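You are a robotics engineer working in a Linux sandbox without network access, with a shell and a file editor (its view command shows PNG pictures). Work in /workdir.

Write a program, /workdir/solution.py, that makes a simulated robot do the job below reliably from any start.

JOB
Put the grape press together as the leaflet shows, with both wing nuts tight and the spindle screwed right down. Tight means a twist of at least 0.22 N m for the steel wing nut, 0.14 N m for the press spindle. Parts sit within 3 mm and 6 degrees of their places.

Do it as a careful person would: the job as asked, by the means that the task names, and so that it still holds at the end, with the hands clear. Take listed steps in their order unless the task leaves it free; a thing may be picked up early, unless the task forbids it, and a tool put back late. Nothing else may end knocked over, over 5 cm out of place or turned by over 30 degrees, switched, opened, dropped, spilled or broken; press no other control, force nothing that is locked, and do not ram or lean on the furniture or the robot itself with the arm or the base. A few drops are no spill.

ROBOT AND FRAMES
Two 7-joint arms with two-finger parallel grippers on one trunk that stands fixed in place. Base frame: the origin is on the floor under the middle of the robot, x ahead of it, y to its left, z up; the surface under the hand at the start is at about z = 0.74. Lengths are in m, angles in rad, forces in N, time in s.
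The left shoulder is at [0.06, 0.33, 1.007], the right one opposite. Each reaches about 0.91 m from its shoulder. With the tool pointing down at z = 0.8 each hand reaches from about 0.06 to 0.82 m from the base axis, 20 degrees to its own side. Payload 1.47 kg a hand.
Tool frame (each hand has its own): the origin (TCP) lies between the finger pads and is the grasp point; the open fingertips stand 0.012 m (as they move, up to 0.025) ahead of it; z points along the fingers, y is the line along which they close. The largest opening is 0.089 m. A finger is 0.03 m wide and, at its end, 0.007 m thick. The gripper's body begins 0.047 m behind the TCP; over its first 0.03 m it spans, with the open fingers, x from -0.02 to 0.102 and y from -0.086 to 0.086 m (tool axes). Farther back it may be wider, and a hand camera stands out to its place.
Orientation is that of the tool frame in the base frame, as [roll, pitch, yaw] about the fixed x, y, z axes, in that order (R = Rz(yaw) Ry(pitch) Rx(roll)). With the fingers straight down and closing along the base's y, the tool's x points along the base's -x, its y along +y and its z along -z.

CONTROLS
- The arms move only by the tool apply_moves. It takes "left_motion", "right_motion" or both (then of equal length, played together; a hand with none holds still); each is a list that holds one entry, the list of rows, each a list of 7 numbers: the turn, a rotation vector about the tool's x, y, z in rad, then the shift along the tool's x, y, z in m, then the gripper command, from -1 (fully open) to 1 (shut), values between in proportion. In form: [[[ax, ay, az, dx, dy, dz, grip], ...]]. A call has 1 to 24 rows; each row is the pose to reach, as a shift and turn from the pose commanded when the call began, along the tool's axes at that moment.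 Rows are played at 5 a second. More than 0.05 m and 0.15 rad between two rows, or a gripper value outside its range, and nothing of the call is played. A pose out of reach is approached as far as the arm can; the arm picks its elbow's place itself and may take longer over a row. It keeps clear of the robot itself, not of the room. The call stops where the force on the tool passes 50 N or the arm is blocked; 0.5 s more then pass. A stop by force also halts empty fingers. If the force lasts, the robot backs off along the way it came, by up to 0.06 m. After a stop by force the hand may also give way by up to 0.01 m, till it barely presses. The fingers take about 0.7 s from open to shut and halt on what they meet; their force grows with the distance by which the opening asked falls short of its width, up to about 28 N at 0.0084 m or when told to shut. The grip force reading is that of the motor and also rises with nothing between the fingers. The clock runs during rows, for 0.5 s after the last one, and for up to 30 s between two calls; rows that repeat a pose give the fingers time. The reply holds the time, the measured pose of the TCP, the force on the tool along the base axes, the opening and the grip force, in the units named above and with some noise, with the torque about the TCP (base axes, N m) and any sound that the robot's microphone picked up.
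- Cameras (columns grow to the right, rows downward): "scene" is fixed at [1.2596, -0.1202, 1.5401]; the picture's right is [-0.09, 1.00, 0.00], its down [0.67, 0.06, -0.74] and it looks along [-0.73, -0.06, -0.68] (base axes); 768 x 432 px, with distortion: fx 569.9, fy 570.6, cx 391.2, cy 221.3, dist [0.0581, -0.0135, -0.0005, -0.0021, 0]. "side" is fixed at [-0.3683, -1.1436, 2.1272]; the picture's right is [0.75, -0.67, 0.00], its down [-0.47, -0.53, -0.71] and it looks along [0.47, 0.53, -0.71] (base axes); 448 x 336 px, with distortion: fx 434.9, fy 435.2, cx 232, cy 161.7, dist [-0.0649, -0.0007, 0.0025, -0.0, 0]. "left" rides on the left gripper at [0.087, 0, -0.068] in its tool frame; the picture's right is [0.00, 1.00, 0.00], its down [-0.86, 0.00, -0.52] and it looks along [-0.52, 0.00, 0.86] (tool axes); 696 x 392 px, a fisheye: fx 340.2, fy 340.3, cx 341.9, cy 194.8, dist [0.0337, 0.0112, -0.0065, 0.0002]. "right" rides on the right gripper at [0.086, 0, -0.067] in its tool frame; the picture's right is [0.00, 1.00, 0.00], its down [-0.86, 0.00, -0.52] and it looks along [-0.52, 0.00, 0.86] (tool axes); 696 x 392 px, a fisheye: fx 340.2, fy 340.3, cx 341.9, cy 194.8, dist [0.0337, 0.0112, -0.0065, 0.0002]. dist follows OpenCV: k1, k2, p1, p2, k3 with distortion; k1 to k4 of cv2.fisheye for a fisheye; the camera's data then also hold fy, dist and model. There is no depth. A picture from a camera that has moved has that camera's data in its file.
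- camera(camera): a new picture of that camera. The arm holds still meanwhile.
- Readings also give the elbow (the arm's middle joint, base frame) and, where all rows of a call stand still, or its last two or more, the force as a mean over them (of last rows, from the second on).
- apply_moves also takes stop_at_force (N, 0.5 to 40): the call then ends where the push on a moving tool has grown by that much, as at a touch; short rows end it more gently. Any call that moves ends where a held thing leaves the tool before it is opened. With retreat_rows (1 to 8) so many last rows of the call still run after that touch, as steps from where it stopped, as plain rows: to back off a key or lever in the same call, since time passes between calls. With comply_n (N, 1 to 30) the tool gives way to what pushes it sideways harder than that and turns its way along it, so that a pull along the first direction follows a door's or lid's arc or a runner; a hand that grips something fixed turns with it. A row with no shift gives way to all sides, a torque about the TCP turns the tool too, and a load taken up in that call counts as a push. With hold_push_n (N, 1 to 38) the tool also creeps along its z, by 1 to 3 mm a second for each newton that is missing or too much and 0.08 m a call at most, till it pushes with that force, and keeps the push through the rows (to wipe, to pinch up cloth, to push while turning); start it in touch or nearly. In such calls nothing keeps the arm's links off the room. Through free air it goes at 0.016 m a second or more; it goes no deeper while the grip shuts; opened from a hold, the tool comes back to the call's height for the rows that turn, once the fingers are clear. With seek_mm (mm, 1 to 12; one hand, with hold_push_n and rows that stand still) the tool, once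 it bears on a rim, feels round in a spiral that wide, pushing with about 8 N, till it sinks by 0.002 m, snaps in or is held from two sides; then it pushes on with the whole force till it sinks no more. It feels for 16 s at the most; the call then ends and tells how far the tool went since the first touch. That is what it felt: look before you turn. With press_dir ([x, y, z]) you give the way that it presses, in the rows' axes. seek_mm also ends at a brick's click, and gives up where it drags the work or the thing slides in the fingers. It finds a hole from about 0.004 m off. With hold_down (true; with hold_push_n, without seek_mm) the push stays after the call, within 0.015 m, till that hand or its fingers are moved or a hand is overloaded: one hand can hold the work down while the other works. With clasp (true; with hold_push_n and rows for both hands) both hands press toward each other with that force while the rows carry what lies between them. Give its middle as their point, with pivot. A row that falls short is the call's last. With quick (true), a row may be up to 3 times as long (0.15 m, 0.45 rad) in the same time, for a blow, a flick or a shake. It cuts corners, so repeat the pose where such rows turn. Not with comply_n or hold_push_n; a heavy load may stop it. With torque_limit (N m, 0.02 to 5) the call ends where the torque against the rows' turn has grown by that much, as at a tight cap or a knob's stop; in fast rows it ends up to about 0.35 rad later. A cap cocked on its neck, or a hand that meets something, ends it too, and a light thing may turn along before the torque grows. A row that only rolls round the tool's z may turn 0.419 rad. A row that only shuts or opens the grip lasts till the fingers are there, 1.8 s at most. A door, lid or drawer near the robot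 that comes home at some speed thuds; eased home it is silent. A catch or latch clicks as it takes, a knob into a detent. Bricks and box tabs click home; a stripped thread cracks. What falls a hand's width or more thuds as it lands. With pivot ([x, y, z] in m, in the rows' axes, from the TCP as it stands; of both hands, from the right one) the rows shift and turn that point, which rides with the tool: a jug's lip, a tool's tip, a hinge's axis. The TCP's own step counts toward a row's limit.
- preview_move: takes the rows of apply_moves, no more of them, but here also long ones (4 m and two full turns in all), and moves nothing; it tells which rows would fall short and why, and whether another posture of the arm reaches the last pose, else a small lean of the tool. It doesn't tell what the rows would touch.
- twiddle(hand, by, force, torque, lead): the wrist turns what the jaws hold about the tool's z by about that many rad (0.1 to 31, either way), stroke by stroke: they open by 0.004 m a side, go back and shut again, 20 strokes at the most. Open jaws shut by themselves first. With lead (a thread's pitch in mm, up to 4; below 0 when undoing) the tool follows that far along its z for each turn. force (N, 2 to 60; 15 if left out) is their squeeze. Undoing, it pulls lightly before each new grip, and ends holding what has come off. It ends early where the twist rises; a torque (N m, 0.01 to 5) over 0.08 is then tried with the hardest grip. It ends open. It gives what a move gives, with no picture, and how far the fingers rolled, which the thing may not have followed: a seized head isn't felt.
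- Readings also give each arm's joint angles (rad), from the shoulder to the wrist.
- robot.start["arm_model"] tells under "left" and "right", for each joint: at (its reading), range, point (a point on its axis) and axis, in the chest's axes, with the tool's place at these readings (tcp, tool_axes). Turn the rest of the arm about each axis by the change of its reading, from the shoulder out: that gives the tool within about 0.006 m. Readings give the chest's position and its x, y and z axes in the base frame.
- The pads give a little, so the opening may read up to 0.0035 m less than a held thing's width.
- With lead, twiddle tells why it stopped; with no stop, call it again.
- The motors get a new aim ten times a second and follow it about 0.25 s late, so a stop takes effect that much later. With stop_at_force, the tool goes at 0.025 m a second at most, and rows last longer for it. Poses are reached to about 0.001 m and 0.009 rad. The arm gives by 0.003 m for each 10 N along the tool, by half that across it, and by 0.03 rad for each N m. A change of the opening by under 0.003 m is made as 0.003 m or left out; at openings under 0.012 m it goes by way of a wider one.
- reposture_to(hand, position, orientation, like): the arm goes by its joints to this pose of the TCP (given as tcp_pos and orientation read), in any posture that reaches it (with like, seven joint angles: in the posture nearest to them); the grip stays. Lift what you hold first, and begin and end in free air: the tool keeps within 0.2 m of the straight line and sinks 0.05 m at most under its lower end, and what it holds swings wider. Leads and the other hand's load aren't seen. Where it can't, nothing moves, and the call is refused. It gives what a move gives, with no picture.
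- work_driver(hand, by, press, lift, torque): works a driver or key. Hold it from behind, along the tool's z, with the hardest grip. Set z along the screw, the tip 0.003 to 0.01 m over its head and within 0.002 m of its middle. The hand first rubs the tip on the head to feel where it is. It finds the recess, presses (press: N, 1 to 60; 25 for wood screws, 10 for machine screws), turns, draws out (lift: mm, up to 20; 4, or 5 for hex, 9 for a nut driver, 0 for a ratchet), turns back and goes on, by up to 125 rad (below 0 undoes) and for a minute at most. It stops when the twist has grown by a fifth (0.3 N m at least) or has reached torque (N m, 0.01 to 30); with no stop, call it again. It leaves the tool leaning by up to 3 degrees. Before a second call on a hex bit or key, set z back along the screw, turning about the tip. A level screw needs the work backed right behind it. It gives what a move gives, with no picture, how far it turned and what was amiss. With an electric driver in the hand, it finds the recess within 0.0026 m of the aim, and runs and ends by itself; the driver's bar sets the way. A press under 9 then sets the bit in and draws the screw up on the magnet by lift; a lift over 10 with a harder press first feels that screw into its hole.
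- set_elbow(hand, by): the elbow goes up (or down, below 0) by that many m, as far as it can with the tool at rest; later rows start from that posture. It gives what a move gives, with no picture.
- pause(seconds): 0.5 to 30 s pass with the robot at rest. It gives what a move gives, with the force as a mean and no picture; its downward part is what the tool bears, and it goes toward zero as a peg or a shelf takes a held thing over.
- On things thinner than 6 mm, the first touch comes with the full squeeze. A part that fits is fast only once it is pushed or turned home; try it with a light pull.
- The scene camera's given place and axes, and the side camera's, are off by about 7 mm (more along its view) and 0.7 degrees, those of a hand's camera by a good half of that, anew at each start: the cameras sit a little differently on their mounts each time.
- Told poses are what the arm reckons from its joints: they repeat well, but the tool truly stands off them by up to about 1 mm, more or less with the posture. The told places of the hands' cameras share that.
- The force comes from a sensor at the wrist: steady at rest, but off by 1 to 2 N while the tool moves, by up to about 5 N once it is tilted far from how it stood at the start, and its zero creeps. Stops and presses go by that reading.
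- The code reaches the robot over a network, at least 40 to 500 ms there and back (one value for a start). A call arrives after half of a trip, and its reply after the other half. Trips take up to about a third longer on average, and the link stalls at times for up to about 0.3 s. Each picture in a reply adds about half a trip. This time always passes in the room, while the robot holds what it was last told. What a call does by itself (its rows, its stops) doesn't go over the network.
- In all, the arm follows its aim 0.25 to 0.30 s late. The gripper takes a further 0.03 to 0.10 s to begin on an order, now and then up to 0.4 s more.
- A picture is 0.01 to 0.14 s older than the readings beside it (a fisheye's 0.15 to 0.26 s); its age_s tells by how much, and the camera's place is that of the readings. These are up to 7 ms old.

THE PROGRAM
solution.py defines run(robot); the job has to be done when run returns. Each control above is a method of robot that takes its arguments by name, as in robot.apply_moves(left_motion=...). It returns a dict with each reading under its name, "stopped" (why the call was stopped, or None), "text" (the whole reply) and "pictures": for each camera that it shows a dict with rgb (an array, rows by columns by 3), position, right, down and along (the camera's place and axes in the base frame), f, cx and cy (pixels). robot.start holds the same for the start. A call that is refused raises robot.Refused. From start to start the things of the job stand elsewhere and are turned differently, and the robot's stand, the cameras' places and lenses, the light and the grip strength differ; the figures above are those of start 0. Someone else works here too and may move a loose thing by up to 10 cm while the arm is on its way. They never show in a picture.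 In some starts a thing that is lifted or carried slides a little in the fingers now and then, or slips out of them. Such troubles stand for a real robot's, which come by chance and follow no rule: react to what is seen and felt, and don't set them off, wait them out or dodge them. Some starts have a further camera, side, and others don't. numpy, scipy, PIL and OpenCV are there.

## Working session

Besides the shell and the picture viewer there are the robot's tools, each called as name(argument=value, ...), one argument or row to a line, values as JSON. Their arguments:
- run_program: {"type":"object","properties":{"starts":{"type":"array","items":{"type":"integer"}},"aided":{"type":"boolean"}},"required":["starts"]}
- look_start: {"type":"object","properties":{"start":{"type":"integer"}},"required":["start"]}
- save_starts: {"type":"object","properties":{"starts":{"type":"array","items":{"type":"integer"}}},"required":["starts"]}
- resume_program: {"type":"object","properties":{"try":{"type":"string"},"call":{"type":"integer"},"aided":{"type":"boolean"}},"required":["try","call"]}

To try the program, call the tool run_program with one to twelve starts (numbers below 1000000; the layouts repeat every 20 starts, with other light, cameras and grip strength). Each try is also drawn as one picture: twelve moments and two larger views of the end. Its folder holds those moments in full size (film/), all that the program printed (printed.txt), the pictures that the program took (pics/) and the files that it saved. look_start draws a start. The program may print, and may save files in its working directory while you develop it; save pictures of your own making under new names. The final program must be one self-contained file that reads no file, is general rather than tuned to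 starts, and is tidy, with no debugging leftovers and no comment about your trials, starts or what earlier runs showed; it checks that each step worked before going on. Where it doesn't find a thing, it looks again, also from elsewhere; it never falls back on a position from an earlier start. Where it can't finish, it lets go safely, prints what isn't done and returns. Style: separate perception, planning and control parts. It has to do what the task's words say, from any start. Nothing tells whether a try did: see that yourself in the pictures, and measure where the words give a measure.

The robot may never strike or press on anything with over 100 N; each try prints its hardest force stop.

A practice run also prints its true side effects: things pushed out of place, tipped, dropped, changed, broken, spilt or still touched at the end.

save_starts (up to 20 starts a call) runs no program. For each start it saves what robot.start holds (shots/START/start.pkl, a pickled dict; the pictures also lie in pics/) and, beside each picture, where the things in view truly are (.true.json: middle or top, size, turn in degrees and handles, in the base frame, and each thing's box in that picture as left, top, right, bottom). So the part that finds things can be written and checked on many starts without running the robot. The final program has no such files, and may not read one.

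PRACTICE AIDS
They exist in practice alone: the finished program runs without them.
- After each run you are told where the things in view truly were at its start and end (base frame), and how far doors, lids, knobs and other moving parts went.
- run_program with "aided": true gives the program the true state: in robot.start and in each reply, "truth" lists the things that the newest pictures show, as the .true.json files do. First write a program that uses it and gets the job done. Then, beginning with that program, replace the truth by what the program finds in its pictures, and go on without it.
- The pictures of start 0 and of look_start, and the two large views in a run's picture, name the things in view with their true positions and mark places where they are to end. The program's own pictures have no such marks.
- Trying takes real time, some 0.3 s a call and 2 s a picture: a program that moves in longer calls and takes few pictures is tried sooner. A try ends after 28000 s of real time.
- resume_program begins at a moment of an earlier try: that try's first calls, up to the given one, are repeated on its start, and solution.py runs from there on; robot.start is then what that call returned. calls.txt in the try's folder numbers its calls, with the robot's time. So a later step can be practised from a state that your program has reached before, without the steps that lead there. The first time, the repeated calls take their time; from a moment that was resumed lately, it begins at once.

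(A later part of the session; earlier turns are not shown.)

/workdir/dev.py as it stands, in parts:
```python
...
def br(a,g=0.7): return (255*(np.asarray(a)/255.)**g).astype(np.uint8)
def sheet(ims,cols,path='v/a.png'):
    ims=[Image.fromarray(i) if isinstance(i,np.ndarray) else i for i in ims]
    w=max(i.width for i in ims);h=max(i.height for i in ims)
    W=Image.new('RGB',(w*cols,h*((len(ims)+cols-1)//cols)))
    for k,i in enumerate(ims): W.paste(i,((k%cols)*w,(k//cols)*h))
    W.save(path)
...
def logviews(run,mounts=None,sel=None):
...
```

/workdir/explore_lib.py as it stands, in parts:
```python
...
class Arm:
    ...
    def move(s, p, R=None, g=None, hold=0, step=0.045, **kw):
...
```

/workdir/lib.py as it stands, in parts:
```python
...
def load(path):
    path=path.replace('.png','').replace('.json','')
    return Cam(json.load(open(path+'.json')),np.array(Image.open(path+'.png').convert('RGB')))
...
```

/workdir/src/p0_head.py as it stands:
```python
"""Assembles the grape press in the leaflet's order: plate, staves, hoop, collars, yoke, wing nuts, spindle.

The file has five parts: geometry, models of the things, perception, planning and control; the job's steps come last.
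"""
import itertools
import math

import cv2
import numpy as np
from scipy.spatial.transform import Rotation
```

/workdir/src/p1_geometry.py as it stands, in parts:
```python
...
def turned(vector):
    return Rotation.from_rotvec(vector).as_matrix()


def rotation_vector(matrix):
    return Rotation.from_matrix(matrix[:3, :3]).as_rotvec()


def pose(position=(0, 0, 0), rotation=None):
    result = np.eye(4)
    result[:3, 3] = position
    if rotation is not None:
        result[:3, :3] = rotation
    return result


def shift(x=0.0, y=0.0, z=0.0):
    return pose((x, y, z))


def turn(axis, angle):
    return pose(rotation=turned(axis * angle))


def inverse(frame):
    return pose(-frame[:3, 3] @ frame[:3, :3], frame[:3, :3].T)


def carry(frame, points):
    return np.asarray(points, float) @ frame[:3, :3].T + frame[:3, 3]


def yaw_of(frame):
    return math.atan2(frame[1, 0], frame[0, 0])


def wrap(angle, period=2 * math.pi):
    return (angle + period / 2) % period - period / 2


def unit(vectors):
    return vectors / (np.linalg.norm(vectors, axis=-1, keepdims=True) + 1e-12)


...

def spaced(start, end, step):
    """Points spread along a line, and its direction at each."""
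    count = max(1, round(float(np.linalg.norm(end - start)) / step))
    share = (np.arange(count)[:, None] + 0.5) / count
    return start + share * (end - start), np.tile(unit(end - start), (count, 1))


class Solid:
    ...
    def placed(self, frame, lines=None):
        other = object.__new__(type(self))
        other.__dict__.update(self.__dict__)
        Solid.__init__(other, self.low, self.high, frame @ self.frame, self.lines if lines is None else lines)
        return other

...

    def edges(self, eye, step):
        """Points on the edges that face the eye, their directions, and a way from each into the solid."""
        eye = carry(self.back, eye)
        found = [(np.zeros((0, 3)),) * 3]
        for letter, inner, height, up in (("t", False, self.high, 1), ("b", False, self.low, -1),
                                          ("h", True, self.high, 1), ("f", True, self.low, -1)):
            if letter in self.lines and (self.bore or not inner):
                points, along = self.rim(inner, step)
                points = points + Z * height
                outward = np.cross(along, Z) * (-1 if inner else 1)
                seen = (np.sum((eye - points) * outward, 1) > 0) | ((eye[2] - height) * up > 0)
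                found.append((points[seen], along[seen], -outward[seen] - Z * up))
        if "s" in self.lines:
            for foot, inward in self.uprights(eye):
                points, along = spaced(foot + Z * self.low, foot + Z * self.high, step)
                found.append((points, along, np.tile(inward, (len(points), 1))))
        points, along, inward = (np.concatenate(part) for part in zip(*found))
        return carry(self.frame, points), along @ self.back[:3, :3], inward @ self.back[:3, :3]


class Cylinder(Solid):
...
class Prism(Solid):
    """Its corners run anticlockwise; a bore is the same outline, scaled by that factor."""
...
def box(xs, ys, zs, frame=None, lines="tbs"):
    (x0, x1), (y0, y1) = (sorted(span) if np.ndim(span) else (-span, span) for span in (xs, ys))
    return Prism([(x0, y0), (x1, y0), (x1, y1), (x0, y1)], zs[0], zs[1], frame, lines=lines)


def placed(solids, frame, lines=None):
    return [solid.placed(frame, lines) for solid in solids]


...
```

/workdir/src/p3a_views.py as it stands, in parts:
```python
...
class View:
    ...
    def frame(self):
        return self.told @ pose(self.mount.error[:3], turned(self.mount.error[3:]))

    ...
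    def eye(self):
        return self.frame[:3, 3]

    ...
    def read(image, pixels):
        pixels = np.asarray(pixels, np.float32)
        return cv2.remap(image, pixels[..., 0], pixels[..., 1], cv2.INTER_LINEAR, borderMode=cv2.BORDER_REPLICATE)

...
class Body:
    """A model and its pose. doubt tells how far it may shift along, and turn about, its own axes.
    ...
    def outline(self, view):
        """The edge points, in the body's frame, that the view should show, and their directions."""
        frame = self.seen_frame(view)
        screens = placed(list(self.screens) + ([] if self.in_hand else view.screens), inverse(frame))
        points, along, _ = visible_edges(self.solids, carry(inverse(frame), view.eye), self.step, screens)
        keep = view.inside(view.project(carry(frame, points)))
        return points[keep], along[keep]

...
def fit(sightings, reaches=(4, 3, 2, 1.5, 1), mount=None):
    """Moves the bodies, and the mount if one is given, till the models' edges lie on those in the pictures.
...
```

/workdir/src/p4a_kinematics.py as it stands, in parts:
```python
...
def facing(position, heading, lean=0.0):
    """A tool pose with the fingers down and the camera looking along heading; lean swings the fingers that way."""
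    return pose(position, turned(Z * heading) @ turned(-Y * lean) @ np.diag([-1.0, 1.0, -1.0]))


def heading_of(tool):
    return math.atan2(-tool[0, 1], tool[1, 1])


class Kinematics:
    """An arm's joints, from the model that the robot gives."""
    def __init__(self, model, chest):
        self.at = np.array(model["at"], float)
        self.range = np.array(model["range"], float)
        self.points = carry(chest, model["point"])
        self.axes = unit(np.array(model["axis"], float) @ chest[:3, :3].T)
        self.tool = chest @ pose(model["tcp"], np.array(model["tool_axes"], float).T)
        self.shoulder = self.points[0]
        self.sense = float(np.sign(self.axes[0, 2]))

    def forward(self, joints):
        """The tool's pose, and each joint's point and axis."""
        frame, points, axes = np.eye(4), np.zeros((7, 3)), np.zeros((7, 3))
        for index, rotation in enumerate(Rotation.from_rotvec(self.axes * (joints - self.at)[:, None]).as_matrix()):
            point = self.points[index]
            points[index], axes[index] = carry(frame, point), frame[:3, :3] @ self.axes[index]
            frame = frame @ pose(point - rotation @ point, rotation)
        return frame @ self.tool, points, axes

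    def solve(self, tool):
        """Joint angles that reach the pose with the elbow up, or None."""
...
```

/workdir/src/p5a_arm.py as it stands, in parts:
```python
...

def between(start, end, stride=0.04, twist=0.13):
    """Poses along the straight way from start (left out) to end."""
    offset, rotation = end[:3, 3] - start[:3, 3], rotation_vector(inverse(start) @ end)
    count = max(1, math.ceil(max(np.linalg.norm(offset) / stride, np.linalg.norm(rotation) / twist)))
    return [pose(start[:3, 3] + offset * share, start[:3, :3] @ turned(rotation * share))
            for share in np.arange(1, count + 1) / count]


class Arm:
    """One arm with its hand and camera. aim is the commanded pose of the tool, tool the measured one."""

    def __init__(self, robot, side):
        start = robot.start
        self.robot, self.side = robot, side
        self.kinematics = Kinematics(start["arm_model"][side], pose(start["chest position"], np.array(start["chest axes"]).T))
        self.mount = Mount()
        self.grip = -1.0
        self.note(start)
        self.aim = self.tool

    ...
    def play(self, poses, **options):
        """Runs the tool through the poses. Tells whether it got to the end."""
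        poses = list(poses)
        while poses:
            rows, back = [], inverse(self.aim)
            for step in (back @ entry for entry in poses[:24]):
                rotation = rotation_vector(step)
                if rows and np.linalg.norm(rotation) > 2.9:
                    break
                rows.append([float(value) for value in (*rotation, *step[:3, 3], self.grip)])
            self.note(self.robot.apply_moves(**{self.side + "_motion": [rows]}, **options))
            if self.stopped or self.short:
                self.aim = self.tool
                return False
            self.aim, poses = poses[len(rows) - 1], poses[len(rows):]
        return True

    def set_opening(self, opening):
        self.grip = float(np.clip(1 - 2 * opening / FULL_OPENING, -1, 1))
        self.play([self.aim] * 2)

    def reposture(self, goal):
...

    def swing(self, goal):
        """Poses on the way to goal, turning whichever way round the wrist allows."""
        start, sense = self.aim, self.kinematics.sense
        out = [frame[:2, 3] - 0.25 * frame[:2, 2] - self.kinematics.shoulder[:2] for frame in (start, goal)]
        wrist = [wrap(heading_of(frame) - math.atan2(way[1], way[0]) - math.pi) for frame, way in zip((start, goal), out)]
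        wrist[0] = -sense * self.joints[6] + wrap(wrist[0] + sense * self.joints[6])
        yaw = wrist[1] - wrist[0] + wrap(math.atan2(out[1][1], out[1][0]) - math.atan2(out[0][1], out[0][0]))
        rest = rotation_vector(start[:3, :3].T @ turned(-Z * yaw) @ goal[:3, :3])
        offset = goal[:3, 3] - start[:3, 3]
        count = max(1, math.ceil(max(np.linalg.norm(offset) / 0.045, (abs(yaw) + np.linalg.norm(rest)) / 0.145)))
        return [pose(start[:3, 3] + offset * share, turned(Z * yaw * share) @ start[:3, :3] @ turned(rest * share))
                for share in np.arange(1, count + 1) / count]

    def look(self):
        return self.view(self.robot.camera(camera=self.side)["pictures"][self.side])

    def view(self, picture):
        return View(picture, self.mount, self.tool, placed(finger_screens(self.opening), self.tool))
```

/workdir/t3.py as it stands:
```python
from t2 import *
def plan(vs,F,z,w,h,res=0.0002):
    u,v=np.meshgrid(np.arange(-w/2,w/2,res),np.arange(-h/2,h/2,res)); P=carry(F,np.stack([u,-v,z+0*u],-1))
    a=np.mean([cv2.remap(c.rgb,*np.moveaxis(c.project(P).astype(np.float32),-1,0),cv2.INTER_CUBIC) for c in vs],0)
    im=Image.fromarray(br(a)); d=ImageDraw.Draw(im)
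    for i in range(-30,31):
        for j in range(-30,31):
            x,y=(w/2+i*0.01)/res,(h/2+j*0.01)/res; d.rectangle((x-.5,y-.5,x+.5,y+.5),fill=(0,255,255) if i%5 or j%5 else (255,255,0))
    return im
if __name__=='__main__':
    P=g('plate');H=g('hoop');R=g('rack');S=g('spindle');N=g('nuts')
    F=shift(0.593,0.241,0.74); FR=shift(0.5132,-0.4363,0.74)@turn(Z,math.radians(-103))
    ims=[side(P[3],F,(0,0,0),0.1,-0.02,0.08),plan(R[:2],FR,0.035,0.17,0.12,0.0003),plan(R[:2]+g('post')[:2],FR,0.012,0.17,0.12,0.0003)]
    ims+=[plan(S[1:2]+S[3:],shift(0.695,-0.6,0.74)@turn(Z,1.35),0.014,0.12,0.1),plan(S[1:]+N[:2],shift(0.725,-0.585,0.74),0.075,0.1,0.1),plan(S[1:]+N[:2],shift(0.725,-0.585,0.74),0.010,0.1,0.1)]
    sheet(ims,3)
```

```bash
cd /workdir && cat > t9.py <<'EOF'
from dev import *
vs=logviews('runs/007_start1')
sheet([Image.fromarray(br(v.rgb)).resize((464,261)) for v in vs[2:]],4)
d=pickle.load(open('shots/0/start.pkl','rb')); print(d['arm_model']['right']['range']); 
K=Kinematics(d['arm_model']['right'],pose(d['chest position'],np.array(d['chest axes']).T)); q=K.solve(facing((0.55,-0.33,0.85),math.pi)); print(q); f,p,a=K.forward(q); print(p,a)
EOF
python3 t9.py; tail -n 5 runs/007_start1/printed.txt; tail -n 3 runs/007_start1/calls.txt; ls -la --time-style=full-iso runs/007_start1/pics | sed -n '4p;$p'; ls -la --time-style=full-iso runs/007_start8/pics | sed -n '4p;$p'
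```

```text
[[-3.05433, 3.05433], [-2.02458, 2.05949], [-3.05433, 3.05433], [-0.05236, 3.15905], [-3.05433, 3.05433], [-1.65806, 3.10669], [-3.05433, 3.05433]]
[ 0.      0.2208  0.      2.1258  0.0001  0.795  -0.0002]
[[ 0.0598 -0.3299  1.007 ]
 [ 0.0598 -0.3299  1.007 ]
 [ 0.124  -0.33    1.2929]
 [ 0.1752 -0.33    1.2814]
 [ 0.474  -0.33    1.0968]
 [ 0.474  -0.33    1.0968]
 [ 0.55   -0.33    0.9998]] [[ 0.      0.      1.    ]
 [ 0.0001  1.      0.    ]
 [ 0.219  -0.      0.9757]
 [ 0.0002  1.     -0.0001]
 [ 0.7138 -0.0002 -0.7003]
 [ 0.0003  1.     -0.    ]
 [ 0.     -0.     -1.    ]]
right True [ 0.549 -0.401  0.999] [-0.003  0.056 -0.101  1.887 -0.099  1.192  1.499] [-0.098  0.056  0.     1.885 -0.107  1.193  1.512] 51.8
right True [ 0.55  -0.581  1.   ] [-0.211  0.225 -0.253  1.686 -0.037  1.194  1.121] [-0.436  0.218  0.     1.688 -0.097  1.195  1.169] 54.3
right True [ 0.55 -0.42  1.  ] [ 0.005  0.075 -0.192  1.857  0.01   1.21   2.248] [-0.181  0.076  0.     1.857  0.     1.209  2.26 ] 57.2
right True [ 0.42 -0.5   1.06] [-0.065 -0.295 -0.323  2.059 -0.096  1.361  1.211] [-0.441 -0.275  0.     2.059 -0.     1.358  1.13 ] 60.1
real 52.17236351966858
34 57.2 s apply_moves
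35 57.5 s camera
36 60.1 s apply_moves
-rw-r--r-- 1 agent agent    270 1970-01-01 00:00:00.000000000 +0000 000_left.json
-rw-r--r-- 1 agent agent 367247 1970-01-01 00:00:00.000000000 +0000 044_right.png
-rw-r--r-- 1 agent agent    273 1970-01-01 00:00:00.000000000 +0000 000_left.json
-rw-r--r-- 1 agent agent 403429 1970-01-01 00:00:00.000000000 +0000 044_right.png
```

View /workdir/v/a.png

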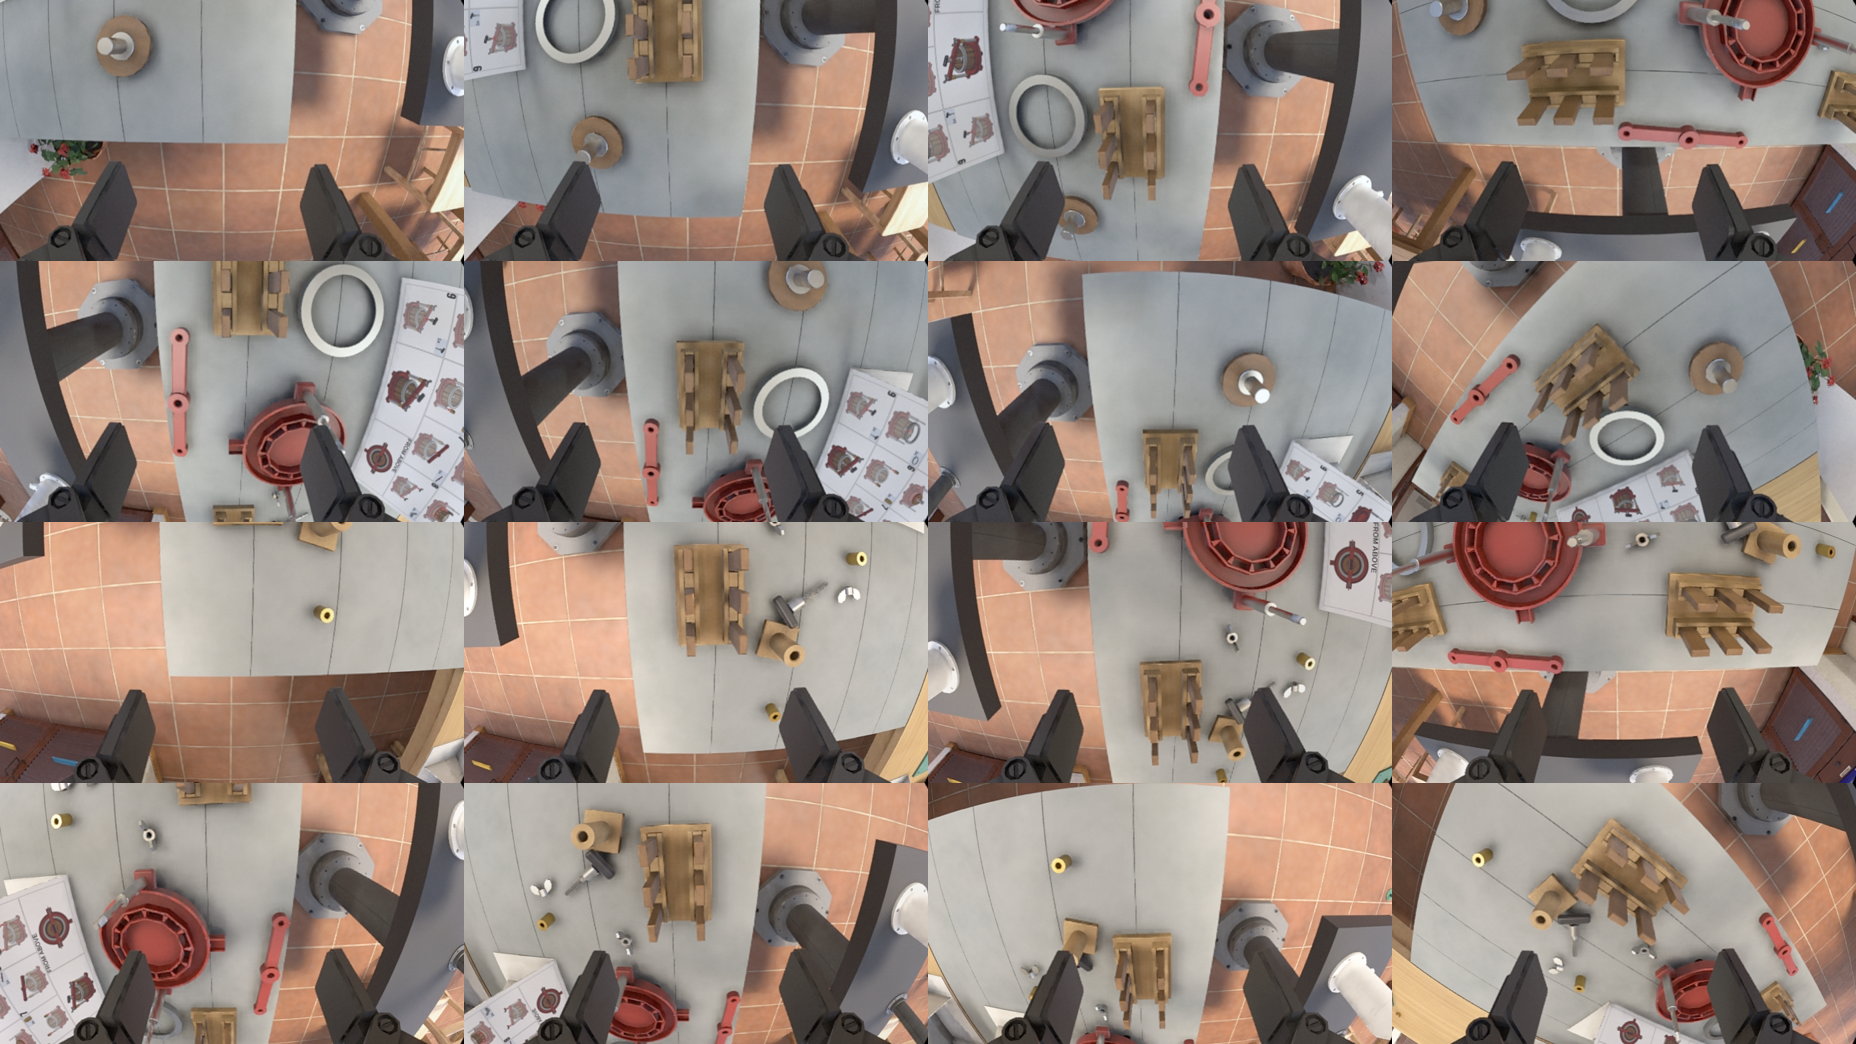

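```bash
cd /workdir && python3 - <<'EOF'
import re
p='src/p1_geometry.py'; s=open(p).read()
s=s.replace('''    def edges(self, eye, step):
        """Points on the edges that face''','''    def skin(self, step):
        """Points spread over the side and both ends."""
        rim = self.rim(False, step)[0]
        if isinstance(self, Prism):
            rim = np.r_[rim, self.corners]
        middle = rim.mean(0)
        inner = self.rim(True, step)[0] if self.bore else middle[None]
        across = float(np.linalg.norm(rim - inner[0], axis=1).min())
        share = np.linalg.norm(inner - middle, axis=1).mean() / np.linalg.norm(rim - middle, axis=1).mean()
        face = np.concatenate([middle + (rim - middle) * scale for scale in np.linspace(share, 1, 2 + int(across / step / 1.5))])
        heights = np.linspace(self.low, self.high, 2 + int((self.high - self.low) / step))
        return carry(self.frame, np.concatenate([rim + Z * height for height in heights[1:-1]]
                                                + [face + Z * self.low, face + Z * self.high]))

    def edges(self, eye, step):
        """Points on the edges that face''')
open(p,'w').write(s)
EOF
cat > src/p2_models.py <<'EOF'


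# ======================================================================================================================
# Models: the hand, and the things of the job (in metres; each thing stands on z = 0 of its own frame)
# ======================================================================================================================

TABLE = 0.74
FULL_OPENING = 0.0888
GAP = 0.0045                # between a pad and a thing, while the hand comes and goes

POST_Y = 0.106
POST_TIP = 0.1725
POST_SHOULDER = 0.11
POCKET_RADIUS = 0.058
POCKET_MOUTH = 0.0487
BASE_FLOOR = 0.03
STAVE_HEIGHT = 0.085
COLLAR_HEIGHT = 0.03
YOKE_HEIGHT = 0.016
HUB_HEIGHT = 0.022


def fingertip(opening):
    """How far the fingertips stand ahead of the TCP: the fingers swing on links."""
    return -0.03 + math.sqrt(0.055 ** 2 - (opening / 2 - 0.0089) ** 2)


def hand_boxes(opening, tip):
    """The hand as boxes in the tool's frame, each as its lowest and its highest corner."""
    half = opening / 2
    finger = np.array([((-0.015, half, tip - 0.04), (0.015, half + 0.007, tip)),
                       ((-0.012, half, tip - 0.04), (0.012, half + 0.013, tip - 0.01)),
                       ((-0.018, half, -0.06), (0.018, half + 0.021, tip - 0.035)),
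                       ((-0.012, half, -0.08), (0.012, half + 0.047, tip - 0.062))])
    body = np.array([((-0.02, -0.052, -0.07), (0.02, 0.052, -0.047)),
                     ((-0.039, -0.052, -0.16), (0.039, 0.052, -0.07)),
                     ((-0.054, -0.018, -0.125), (0, 0.018, -0.083)),
                     ((0.03, -0.016, -0.135), (0.09, 0.016, -0.09)),
                     ((0.074, -0.016, -0.105), (0.112, 0.016, -0.06)),
                     ((-0.046, -0.046, -0.29), (0.046, 0.046, -0.16))])
    return np.concatenate([finger, np.sort(finger * (1, -1, 1), 1), body])


def finger_screens(opening):
    """What the fingers hide from the hand's own camera, with a margin."""
    boxes = hand_boxes(opening, fingertip(opening))[:9] + np.array([[-0.001], [0.001]])
    return [box(*corners.T) for corners in boxes]


class Grip:
    """A way to hold a thing: the tool's pose in the thing's frame.

    The pads close along closing on the point, which lies bite behind the fingertips and aside from their middle.
    The fingers point along toward, swung by lean about the closing line, away from the camera's side.
    """

    def __init__(self, point, closing, toward, width, bite, lean=0.0, aside=0.0, cost=0.0):
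        axes = np.c_[np.cross(closing, toward), closing, toward] @ turned(-Y * lean)
        self.tool = pose(point, axes) @ shift(-aside, 0, bite - fingertip(width))
        self.width, self.cost, self.opening = width, cost, width + 2 * GAP


class Kind:
    """A sort of thing: its solids, the turns that leave it alike, its grips, and the ways it rests on a table."""

    def __init__(self, name, solids, symmetry=1, grips=(), rests=(), step=0.004):
        self.name, self.solids, self.grips, self.rests = name, solids, list(grips), [np.eye(4), *rests]
        self.turns = [turn(Z, 2 * math.pi * index / symmetry) for index in range(symmetry)]
        points = np.concatenate([solid.skin(step) for solid in solids])
        self.skin = points[np.unique(np.round(points / (0.7 * step)), axis=0, return_index=True)[1]]
        self.middle = (points.min(0) + points.max(0)) / 2
        self.radius = float(np.linalg.norm(points - self.middle, axis=1).max())


def lying(height):
    return shift(z=height) @ turn(X, math.pi / 2)


def twelve_sides(apothem):
    angles = np.arange(12) * math.pi / 6
    return np.c_[np.cos(angles), np.sin(angles)] * apothem / math.cos(math.pi / 12)


def base_solids():
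    """The base's x points away from the spout."""
    solids = [Prism(twelve_sides(outer), BASE_FLOOR, POCKET_MOUTH, bore=inner / outer, lines="th")
              for inner, outer in ((0.0485, 0.0515), (0.0645, 0.0675))]
    wedge = [(0.0545, -0.001), (0.0645, -0.0037), (0.0645, 0.0037), (0.0545, 0.001)]
    solids += [Prism(wedge, BASE_FLOOR, POCKET_MOUTH, turn(Z, index * math.pi / 6), lines="t") for index in range(12)]
    solids += [Cylinder(0.094, BASE_FLOOR, 0.0425, bore=0.0896, lines="thf"), Cylinder(0.094, 0.014, BASE_FLOOR, lines="b"),
               box((-0.118, -0.09), 0.011, (0.02, 0.036), lines="t")]
    for side in (1, -1):
        solids += [box(0.014, (side * 0.09, side * 0.12), (0.014, 0.031), lines="t"),
                   Cylinder(0.0078, 0.031, POST_SHOULDER, shift(y=side * POST_Y), lines="ts"),
                   Cylinder(0.0036, POST_SHOULDER, POST_TIP, shift(y=side * POST_Y), lines="ts")]
    return solids


def yoke_solids():
    solids = [Cylinder(0.0175, 0, HUB_HEIGHT, bore=0.0065)]
    for side in (1, -1):
        solids += [box((side * 0.013, side * 0.098), 0.011, (0, YOKE_HEIGHT), lines="tb"),
                   Cylinder(0.014, 0, YOKE_HEIGHT, shift(side * POST_Y), bore=0.005)]
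    return solids


def nut_solids():
    wing = np.array([(6.3, 1.3), (12.1, 3.1), (22, 8.7), (24.8, 15.3), (24, 22.1), (18, 24.6), (11.2, 20.7), (6.7, 11.9)]) / 1000
    return [Cylinder(0.0077, 0, 0.0123, bore=0.0038)] + [
        Prism(wing, -0.003, 0.003, turn(Z, angle) @ turn(X, math.pi / 2), lines="tb") for angle in (0, math.pi)]


def from_above(point, closing, width, bite, leans, cost=0.0):
    return [Grip(point, closing, -Z, width, bite, lean, cost=cost + 2 * abs(lean)) for lean in leans]


def for_raising(point, width, bite, aside, leans, cost):
    """Slanted grips on a lying thing, by a corner of the pads, with which it can be turned upright."""
    return [Grip(point, side * X, -Y, width, bite, side * lean, side * aside, cost=cost + 0.5 * (side < 0))
            for lean in leans for side in (1, -1)]


LEANS = (0.0, -0.2, 0.2, -0.4, 0.4, -0.6)

BASE = Kind("base", base_solids())
RACK = Kind("rack", [box(0.076, 0.051, (0, 0.012))] + [
    box(0.068, (side * 0.019, side * 0.041), (0.012, 0.035), lines="t") for side in (1, -1)], 2, step=0.006)
STAND = Kind("stand", [box(0.03, 0.03, (0, 0.01)), Cylinder(0.016, 0.01, 0.075, bore=0.008, lines="tsh")], 4)
STAVE = Kind("stave", [box(0.012, 0.005, (0, STAVE_HEIGHT))], 2,
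             from_above((0, 0, 0.079), Y, 0.01, 0.007, LEANS) + from_above((0, 0, 0.079), X, 0.024, 0.007, LEANS, 2.0))
PLATE = Kind("plate", [Cylinder(0.047, 0, 0.012), Cylinder(0.0215, 0.012, 0.016, lines="t"),
                       Cylinder(0.0115, 0.016, 0.066, lines="ts")], 24, from_above((0, 0, 0.054), Y, 0.023, 0.012, LEANS))
HOOP = Kind("hoop", [Cylinder(0.0705, 0, 0.016, bore=0.0535, lines="tbshf")], 24,
            from_above((0, 0.061, 0.008), Y, 0.019, 0.004, (0.0,)))
COLLAR = Kind("collar", [Cylinder(0.011, 0, COLLAR_HEIGHT, bore=0.005)], 24, from_above((0, 0, 0.02), Y, 0.022, 0.008, LEANS))
YOKE = Kind("yoke", yoke_solids(), 2, from_above((0, 0, 0.011), Y, 0.035, 0.008, (0.0,)))
NUT = Kind("wing nut", nut_solids(), 2,
           [Grip((0, 0, 0.007), Y, -Z, 0.0154, 0.005), Grip((0, 0, 0.016), X, -Y, 0.049, 0.006)]
           + for_raising((0, 0, 0.016), 0.049, 0.0045, -0.0105, (0.8,), 0.5), [lying(0.0077)], 0.003)
SPINDLE = Kind("spindle", [Cylinder(0.0048, 0, 0.0583, lines="bs"), Cylinder(0.0101, 0.0583, 0.084, lines="bs"),
                           box(0.026, 0.006, (0.084, 0.096))], 2,
               [Grip((0, 0, 0.09), Y, -Z, 0.012, 0.005), Grip((0, 0, 0.066), X, -Y, 0.0202, 0.007)]
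               + for_raising((0, 0, 0.064), 0.0202, 0.008, -0.0102, (0.96,), 0.5), [lying(0.0101)])
EOF
python3 - <<'EOF'
import os; os.chdir('/workdir')
from dev import *
for k in (BASE,RACK,STAND,STAVE,PLATE,HOOP,COLLAR,YOKE,NUT,SPINDLE): print(k.name,len(k.skin),k.radius)
for k in (NUT,SPINDLE):
  for g_ in k.grips:
    T=k.rests[1]@g_.tool; tip=fingertip(g_.width)
    print(k.name,'z',T[:3,2],'x',T[:3,0],'corners lying',carry(T,[(0.015,0,tip),(-0.015,0,tip)])[:,2],'in part',carry(g_.tool,[(0.015,0,tip),(-0.015,0,tip)]).ravel())
EOF
```

```text
base 8214 0.14613884664934235
rack 1516 0.09318395784683112
stand 1163 0.05662375826453062
stave 370 0.044443784717325775
plate 1490 0.05742821606144492
hoop 1324 0.07096647061707669
collar 181 0.01865566790875238
yoke 1445 0.12050311199301036
wing nut 334 0.026096743091811286
spindle 442 0.054918120870983925
wing nut z [ 0.  1. -0.] x [-1.  0.  0.] corners lying [0.0077 0.0077] in part [-0.015  0.     0.002  0.015  0.     0.002]
wing nut z [ 0. -0. -1.] x [ 0.  1. -0.] corners lying [0.0017 0.0017] in part [ 0.    -0.006  0.001  0.    -0.006  0.031]
wing nut z [ 0.     -0.7174 -0.6967] x [ 0.      0.6967 -0.7174] corners lying [-0.0137  0.0078] in part [ 0.     -0.0214  0.0015  0.      0.0001  0.0224]
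wing nut z [ 0.     -0.7174 -0.6967] x [ 0.     -0.6967  0.7174] corners lying [ 0.0078 -0.0137] in part [ 0.      0.0001  0.0224  0.     -0.0214  0.0015]
spindle z [ 0.  1. -0.] x [-1.  0.  0.] corners lying [0.0101 0.0101] in part [-0.015  0.     0.085  0.015  0.     0.085]
spindle z [ 0. -0. -1.] x [ 0.  1. -0.] corners lying [0.0031 0.0031] in part [ 0.    -0.007  0.051  0.    -0.007  0.081]
spindle z [ 0.     -0.8192 -0.5735] x [ 0.      0.5735 -0.8192] corners lying [-0.0151  0.0094] in part [ 0.     -0.0252  0.0561  0.     -0.0007  0.0733]
spindle z [ 0.     -0.8192 -0.5735] x [ 0.     -0.5735  0.8192] corners lying [ 0.0094 -0.0151] in part [ 0.     -0.0007  0.0733  0.     -0.0252  0.0561]
```

```bash
cd /workdir && sed -i 's/bite, side \* lean, side \* aside/bite, -side * lean, side * aside/' src/p2_models.py && python3 - <<'EOF'
import os; os.chdir('/workdir')
from dev import *
for k in (NUT,SPINDLE):
  for g_ in k.grips[2:]:
    T=k.rests[1]@g_.tool; tip=fingertip(g_.width)
    print(k.name,'z',T[:3,2],'x',T[:3,0],'corners lying',carry(T,[(0.015,0,tip),(-0.015,0,tip)])[:,2],'in part',carry(g_.tool,[(0.015,0,tip),(-0.015,0,tip)]).ravel())
EOF
```

```text
wing nut z [ 0.      0.7174 -0.6967] x [0.     0.6967 0.7174] corners lying [0.0229 0.0013] in part [ 0.      0.0152 -0.005   0.     -0.0064  0.0159]
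wing nut z [ 0.      0.7174 -0.6967] x [ 0.     -0.6967 -0.7174] corners lying [0.0013 0.0229] in part [ 0.     -0.0064  0.0159  0.      0.0152 -0.005 ]
spindle z [ 0.      0.8192 -0.5735] x [0.     0.5735 0.8192] corners lying [0.0262 0.0016] in part [ 0.      0.0161  0.043   0.     -0.0085  0.0602]
spindle z [ 0.      0.8192 -0.5735] x [ 0.     -0.5735 -0.8192] corners lying [0.0016 0.0262] in part [ 0.     -0.0085  0.0602  0.      0.0161  0.043 ]
```

```bash
cd /workdir && python3 - <<'EOF'
p='src/p2_models.py'; s=open(p).read()
s=s.replace('''    The fingers point along toward, swung by lean about the closing line, away from the camera's side.
    """

    def __init__(self, point, closing, toward, width, bite, lean=0.0, aside=0.0, cost=0.0):
        axes = np.c_[np.cross(closing, toward), closing, toward] @ turned(-Y * lean)
        self.tool = pose(point, axes) @ shift(-aside, 0, bite - fingertip(width))
        self.width, self.cost, self.opening = width, cost, width + 2 * GAP
''','''    The fingers point along toward, swung by lean about the closing line, away from the camera's side.
    cant is how the thing is to be tipped when this grip stands it on the table, to keep the pads off the top.
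    """

    def __init__(self, point, closing, toward, width, bite, lean=0.0, aside=0.0, cost=0.0, cant=None):
        axes = np.c_[np.cross(closing, toward), closing, toward] @ turned(-Y * lean)
        self.tool = pose(point, axes) @ shift(-aside, 0, bite - fingertip(width))
        self.width, self.cost, self.opening = width, cost, width + 2 * GAP
        self.cant = np.eye(4) if cant is None else cant
''')
s=s.replace('''def for_raising(point, width, bite, aside, leans, cost):''','''def for_raising(point, width, bite, aside, leans, cant=None):''')
s=s.replace('''side * aside, cost=cost + 0.5 * (side < 0))''','''side * aside, 1 - 0.5 * side, cant)''')
s=s.replace('''-0.0105, (0.8,), 0.5), [lying(0.0077)], 0.003)''','''-0.0105, (0.8,), shift(y=-0.0077) @ turn(X, 0.3) @ shift(y=0.0077)),
           [lying(0.0077)], 0.003)''')
s=s.replace('''-0.0102, (0.96,), 0.5), [lying''','''-0.0102, (0.96,)), [lying''')
s=s.replace('''        self.middle = (points.min(0) + points.max(0)) / 2
''','''        self.bounds = np.array([points.min(0), points.max(0)])
        self.middle = self.bounds.mean(0)
''')
s+='''LEAFLET = Kind("leaflet", [Prism([(0, 0), (0.28, 0), (0.165, 0.265)], -0.21, 0.21, turn(X, math.pi / 2))], step=0.012)
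'''
open(p,'w').write(s)
p='src/p3a_views.py'; s=open(p).read()
s=s.replace('''list(self.screens) + ([] if self.in_hand else view.screens)''','''list(self.screens) + view.screens''')
open(p,'w').write(s)
p='src/p4a_kinematics.py'; s=open(p).read()
s=s.replace('''        self.sense = float(np.sign(self.axes[0, 2]))
''','''        self.sense = float(np.sign(self.axes[0, 2]))
        self.length = float(np.sum(np.linalg.norm(np.diff(self.points[[1, 3, 5]], axis=0), axis=1)))
        wrist = carry(inverse(self.tool), self.points[5])
        self.hand_length, self.wrist_offset = -wrist[2], math.hypot(wrist[0], wrist[1])

    def slack(self, tool):
        """How far the arm is from being stretched out at this pose."""
        shoulder = carry(inverse(tool), self.shoulder)
        return self.length - math.hypot(math.hypot(shoulder[0], shoulder[1]) - self.wrist_offset, shoulder[2] + self.hand_length)
''')
s+='''
    def swing(self, start, goal):
        """Poses on the way from start to goal, turning whichever way round the wrist allows."""
        out = [frame[:2, 3] - self.hand_length * frame[:2, 2] - self.shoulder[:2] for frame in (start, goal)]
        bearings = [math.atan2(way[1], way[0]) for way in out]
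        wrist = [wrap(heading_of(frame) - bearing - math.pi) for frame, bearing in zip((start, goal), bearings)]
        yaw = wrist[1] - wrist[0] + wrap(bearings[1] - bearings[0])
        rest = rotation_vector(start[:3, :3].T @ turned(-Z * yaw) @ goal[:3, :3])
        offset = goal[:3, 3] - start[:3, 3]
        count = max(1, math.ceil(max(np.linalg.norm(offset) / 0.045, (abs(yaw) + np.linalg.norm(rest)) / 0.145)))
        return [pose(start[:3, 3] + offset * share, turned(Z * yaw * share) @ start[:3, :3] @ turned(rest * share))
                for share in np.arange(1, count + 1) / count]
'''
open(p,'w').write(s)
p='src/p5a_arm.py'; s=open(p).read()
a=s.index('    def swing('); b=s.index('    def look(')
s=s[:a]+s[b:]
a=s.index('def between('); b=s.index('class Arm')
bt=s[a:b]; s=s[:a]+s[b:]
s=s.replace('''    def set_opening(self, opening):
        self.grip = float(np.clip(1 - 2 * opening / FULL_OPENING, -1, 1))
        self.play([self.aim] * 2)
''','''    def ask_opening(self, opening):
        """Sets the opening for the rows to come."""
        self.grip = float(np.clip(1 - 2 * opening / FULL_OPENING, -1, 1))

    def set_opening(self, opening):
        self.ask_opening(opening)
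        self.play([self.aim] * 2)
''')
open(p,'w').write(s)
p='src/p1_geometry.py'; s=open(p).read()
s=s.replace('def spaced(',bt+'def spaced(')
open(p,'w').write(s)
EOF
cat > src/p3c_scene.py <<'EOF'


# ======================================================================================================================
# Perception: what is where
# ======================================================================================================================

class Thing:
    """A thing of some kind, and its pose."""

    def __init__(self, kind, frame):
        self.kind, self.frame = kind, frame
        self.fitted = False

    @property
    def middle(self):
        return carry(self.frame, self.kind.middle)


class Scene:
    """The things on the table, as far as they are known."""

    def __init__(self):
        self.things = []
        self.ground = np.zeros((0, 2), np.float32)

    def of(self, kind):
        return [thing for thing in self.things if thing.kind is kind]

    def loose(self, kind):
        return [thing for thing in self.of(kind) if not thing.fitted]

    @property
    def base(self):
        return self.of(BASE)[0]

    def note_ground(self):
        """The table reaches at least as far as the things that stand on it."""
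        points = np.concatenate([carry(thing.frame, thing.kind.skin[::20]) for thing in self.things])
        self.ground = cv2.convexHull(points[points[:, 2] < TABLE + 0.02, :2].astype(np.float32))

    def screens(self, middle, radius, eyes, without=()):
        """The solids of the things that may hide a ball from one of the eyes."""
        solids = []
        for thing in self.things:
            for eye in eyes if thing not in without else ():
                share = np.clip((thing.middle - eye) @ (middle - eye) / np.sum((middle - eye) ** 2), 0, 1)
                if np.linalg.norm(thing.middle - eye - share * (middle - eye)) < thing.kind.radius + radius:
                    solids += placed(thing.kind.solids, thing.frame)
                    break
        return solids

    def body(self, thing, views, doubt, without=()):
        """A body for fitting the thing. doubt is given along and about level and upright axes: x lies along the thing's x."""
        level = pose(thing.middle, turned(Z * yaw_of(thing.frame)))
        screens = self.screens(thing.middle, thing.kind.radius, [view.eye for view in views], (thing, *without))
        body = Body(placed(thing.kind.solids, inverse(level) @ thing.frame), level, doubt, screens=screens)
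        body.offset = inverse(level) @ thing.frame
        return body

    def refine(self, thing, views, doubt, reaches=(4, 3, 2, 1.5, 1), without=()):
        """The thing's pose as the views show it, and the share of its outline that they bear out."""
        body = self.body(thing, views, doubt, without)
        fit([(body, view) for view in views], reaches)
        return body.frame @ body.offset, body.support
EOF
cat > src/p4b_planner.py <<'EOF'


# ======================================================================================================================
# Planning: grips, places to put things down, and ways that keep clear
# ======================================================================================================================

HOVER = 0.05                # how far the hand stands over a grip before it goes down
CRUISE = 0.2                # the height over the table at which things are carried
REGRIP_COST = 4.0
CORNERS = np.array(list(itertools.product((0, 1), repeat=3)))


def lowest(frame, boxes):
    """The height over the table of the lowest corner of boxes that are given in a frame."""
    return float(carry(frame, boxes[:, CORNERS, np.arange(3)])[..., 2].min()) - TABLE


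class Obstacles:
    """The surfaces of things, as points."""

    def __init__(self, things):
        points = np.concatenate([carry(thing.frame, thing.kind.skin) for thing in things])
        self.points = points[np.argsort(points[:, 2])]

    def above(self, height):
        return self.points[np.searchsorted(self.points[:, 2], height):]

    def room(self, frame, boxes, enough):
        """The least distance, up to enough, from boxes that are given in a frame."""
        points = carry(inverse(frame), self.above(TABLE + lowest(frame, boxes) - enough))
        points = points[np.all((points > boxes[:, 0].min(0) - enough) & (points < boxes[:, 1].max(0) + enough), 1)]
        for low, high in boxes:
            outside = np.maximum(low - points, points - high)
            outside = outside[outside.max(1) < enough]
            if len(outside):
                enough = min(enough, float(np.min(np.linalg.norm(np.maximum(outside, 0), axis=1) + np.minimum(outside.max(1), 0))))
        return enough

    def forearm_room(self, joint_points):
        balls = np.linspace(joint_points[5], joint_points[3], 5)
        points = self.above(balls[:, 2].min() - 0.1)
        return float(np.linalg.norm(points[:, None] - balls, axis=2).min(initial=1.0)) - 0.065


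class Move:
    """An arm takes a thing by a grip and puts it at goal. turn tells which of the thing's like sides the grip is on."""

    def __init__(self, thing, arm, grip, turn, goal, final, cost):
        self.thing, self.arm, self.grip, self.turn, self.goal, self.final, self.cost = thing, arm, grip, turn, goal, final, cost


class Planner:
    """Chooses arms, grips and ways."""

    def __init__(self, arms, scene):
        self.arms, self.scene = arms, scene

    def obstacles(self, without=None):
        return Obstacles([thing for thing in self.scene.things if thing is not without])

    @staticmethod
    def posture_cost(kinematics, tool, obstacles):
        """How awkward the pose is for the arm: infinite where it is out of reach."""
        joints = kinematics.solve(tool)
        if joints is None or abs(joints[6]) > 2.55 or abs(joints[4]) > 2.0 or joints[5] < 0.2 or joints[3] > 2.85:
            return math.inf
        if obstacles.forearm_room(kinematics.forward(joints)[1]) < 0.01:
            return math.inf
        return 0.08 * joints[6] ** 2 + 2 * max(abs(joints[6]) - 2.0, 0) + 0.3 * joints[4] ** 2 + 2 * max(0.5 - joints[5], 0)

    def cost(self, arm, tool, grip, obstacles):
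        """What it costs to have the hand at a grip: infinite where it cannot come down there."""
        slack = min(arm.kinematics.slack(shift(z=rise) @ tool) for rise in (0, 0.03))
        if slack < 0.004 or tool[2, 2] > -0.5:
            return math.inf
        boxes = hand_boxes(grip.opening, fingertip(grip.width))
        if lowest(tool, boxes) < 0.0005 or lowest(tool, boxes[8:]) < 0.008:
            return math.inf
        fingers = obstacles.room(tool, boxes[[0, 1, 4, 5]], 0.008)
        if fingers < 0.0005:
            return math.inf
        hand = obstacles.room(tool, boxes[[2, 3, 6, 7, *range(8, len(boxes))]], 0.02)
        if hand < 0.002:
            return math.inf
        return (self.posture_cost(arm.kinematics, tool, obstacles) + 2 * max(1 - slack / 0.03, 0) ** 2
                + 2 * (1 - fingers / 0.008) ** 2 + 2 * (1 - hand / 0.02) ** 2)

    def options(self, kind, frame, obstacles, holds, setting_down=False):
        """For each (arm, grip) that can be at a thing in this pose: the least cost, and the thing's turn for it."""
        found = {}
        for arm, grip in holds:
            cant = grip.cant if setting_down and frame[2, 2] > 0.9 else np.eye(4)
            cost, index = min((self.cost(arm, frame @ like @ cant @ grip.tool, grip, obstacles), index)
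                              for index, like in enumerate(kind.turns))
            if cost < math.inf:
                found[arm, grip] = cost, kind.turns[index]
        return found

    def free_spots(self, kind, obstacles, count=8):
        """Places on the table with room around them, apart from one another."""
        grid = np.array([(x, y) for x in np.arange(0.25, 0.8, 0.02) for y in np.arange(-0.7, 0.6, 0.02)
                         if cv2.pointPolygonTest(self.scene.ground, (x, y), True) > 0.015])
        room = cKDTree(obstacles.points[:, :2]).query(grid)[0] - kind.radius
        far = np.min([np.linalg.norm(grid - arm.kinematics.shoulder[:2], axis=1) for arm in self.arms], 0)
        merit = np.where(room > 0.015, np.minimum(room, 0.07) - 0.15 * np.abs(far - 0.5), -np.inf)
        spots = []
        while len(spots) < count and merit.max() > -np.inf:
            spots.append(grid[merit.argmax()])
            merit[np.linalg.norm(grid - spots[-1], axis=1) < 0.09] = -np.inf
        return spots

    def rests(self, kind, obstacles):
        """Poses in which a thing may be put down between two grips."""
        frames = []
        for (x, y), rest in itertools.product(self.free_spots(kind, obstacles), kind.rests):
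            span = 2 * math.pi / (len(kind.turns) if rest[2, 2] > 0.9 else 1)
            middle = carry(rest, kind.middle)
            frames += [shift(x, y, TABLE) @ turn(Z, yaw) @ shift(-middle[0], -middle[1]) @ rest
                       for yaw in np.arange(0, span - 1e-6, math.pi / 4)]
        return frames

    def next_move(self, things, goal, final_grips, barred=()):
        """The first move on the best way for one of the things to its goal, by way of the table where it has to be."""
        kind = things[0].kind
        holds = [(arm, grip) for arm in self.arms for grip in kind.grips]
        obstacles = self.obstacles(things[0] if len(things) == 1 else None)
        onward = {hold: (cost, goal @ like, True) for hold, (cost, like)
                  in self.options(kind, goal, obstacles, [hold for hold in holds if hold[1] in final_grips]).items()}
        takes = [(thing, self.options(kind, thing.frame, self.obstacles(thing), holds)) for thing in things]

        def best():
            moves = [Move(thing, *hold, like, *onward[hold][1:], cost + hold[1].cost + onward[hold][0])
                     for thing, options in takes for hold, (cost, like) in options.items()
                     if hold in onward and (thing, *hold) not in barred]
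            return min(moves, key=lambda move: move.cost, default=None)

        if onward and (best() is None or best().cost > 2 * REGRIP_COST):
            stations = [(frame, self.options(kind, frame, obstacles, holds), self.options(kind, frame, obstacles, holds, True))
                        for frame in self.rests(kind, obstacles)]
            for frame, take, put in stations * 3:
                rest = REGRIP_COST + min((cost + hold[1].cost + onward[hold][0] for hold, (cost, _) in take.items()
                                          if hold in onward), default=math.inf)
                for hold, (cost, like) in put.items():
                    if cost + rest < onward.get(hold, (math.inf,))[0]:
                        onward[hold] = cost + rest, frame @ like, False
        return best()

    @staticmethod
    def within_reach(kinematics, tool, bend=0.0):
        """The pose, drawn toward the shoulder as far as the arm needs."""
        way = turned(Z * bend) @ unit((kinematics.shoulder - tool[:3, 3]) * (1, 1, 0))
        for distance in np.arange(0, 0.4, 0.003):
            if kinematics.slack(pose(way * distance) @ tool) > 0.005:
                break
        return pose(way * distance) @ tool

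    def way(self, arm, goal, load=None, held=None):
        """Poses that take the hand, and the load that it holds at held, up, across and down to goal."""
        obstacles, kinematics = self.obstacles(load), arm.kinematics
        parts = [(np.eye(4), hand_boxes(max(arm.opening, arm.asked_opening), fingertip(0.02)))]
        if load:
            parts.append((held, load.kind.bounds[None]))

        def room(tool):
            return min(obstacles.room(tool @ offset, boxes, 0.025) for offset, boxes in parts)

        def raised(tool, height, bend):
            rise = height - min(lowest(tool @ offset, boxes) for offset, boxes in parts)
            return self.within_reach(kinematics, shift(z=max(rise, 0)) @ tool, bend)

        start, best = arm.aim, None
        wanted = min(room(start), room(goal)) - 0.002
        for bend, height in itertools.product((0, 0.7, -0.7), (CRUISE, 0.15, 0.12, 0.28)):
            first, second = raised(start, height, bend), raised(goal, height, bend)
            corners = [start, first, *kinematics.swing(first, second), goal]
            across = min(map(room, corners[1:-1]))
            ends = min(room(tool) for pair in ((start, first), (second, goal)) for tool in between(*pair, 0.012))
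            merit = min(across - 0.02, ends - wanted, min(map(kinematics.slack, corners[1:-1])))
            if best is None or merit > best[0]:
                best = merit, between(start, first) + corners[1:-1] + [second] + between(second, goal)
            if merit >= 0:
                break
        return best[1]
EOF
sed -i 's/^from scipy.spatial.transform/from scipy.spatial import cKDTree\nfrom scipy.spatial.transform/' src/p0_head.py
python3 - <<'EOF'
p='/workdir/src/p5a_arm.py'; s=open(p).read()
s=s.replace('''        self.grip = -1.0
''','''        self.asked_opening = FULL_OPENING
''').replace('''    def ask_opening(self, opening):
        """Sets the opening for the rows to come."""
        self.grip = float(np.clip(1 - 2 * opening / FULL_OPENING, -1, 1))

''','').replace('self.ask_opening(opening)','self.asked_opening = opening').replace('''        poses = list(poses)
''','''        poses, grip = list(poses), np.clip(1 - 2 * self.asked_opening / FULL_OPENING, -1, 1)
''').replace('self.grip)]','grip)]')
open(p,'w').write(s)
EOF
cat > s0.py <<'EOF'
def scene0():
    sc = Scene(); at = lambda x, y, yaw=0, z=0: shift(x, y, TABLE + z) @ turn(Z, yaw)
    add = lambda k, f: sc.things.append(Thing(k, f))
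    add(BASE, at(0.5738, -0.2001, 0.0255))
    for f in (at(0.5132, -0.4363, math.radians(-103)), at(0.4187, 0.063, math.radians(-86))):
        add(RACK, f)
        for x in (-0.048, 0, 0.048):
            for y in (-0.03, 0.03): add(STAVE, f @ shift(x, y, 0.014))
    add(PLATE, at(0.593, 0.241)); add(HOOP, at(0.618, 0.059)); add(YOKE, at(0.391, -0.185, math.radians(YOKE_YAW)))
    add(COLLAR, at(0.767, -0.475)); add(COLLAR, at(*COLLAR2)); add(STAND, at(0.725, -0.585, STAND_YAW))
    add(NUT, at(0.6289, -0.4446, 2.392) @ lying(0.0077)); add(NUT, at(0.7007, -0.3818, -3.077) @ lying(0.0077))
    F = np.array([[.9994,.0098,.0332,.6861],[.0344,-.3891,-.9206,-.5602],[.0039,.9212,-.3892,.7852],[0,0,0,1]]); F[:3,:3] = Rotation.from_matrix(F[:3,:3]).as_matrix()
    add(SPINDLE, F); add(LEAFLET, at(0.777, -0.1725, -0.186))
    sc.note_ground(); return sc
EOF
python3 - <<'EOF'
import json
print([ (t['name'],t['centre'],t['yaw']) for t in json.load(open('/workdir/shots/0/pics/000_scene.true.json'))['things'] if 'stave' not in t['name']])
EOF
cat > t9.py <<'EOF'
from t3 import *
vs=g('rack','spindle','nuts')
sheet([plan([v],shift(0.62,-0.56,0.74),z,0.3,0.2,0.0005) for v,z in ((vs[0],0.03),(vs[2],0.03),(vs[4],0.01),(vs[5],0.01))],2)
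EOF
python3 t9.py
```

```text
[('pressing plate', [0.593, 0.241, 0.773], 109.0), ('basket hoop', [0.618, 0.059, 0.748], -89.0), ('press yoke', [0.391, -0.185, 0.751], -91.0), ('brass collar', [0.767, -0.475, 0.755], -53.0)]
```

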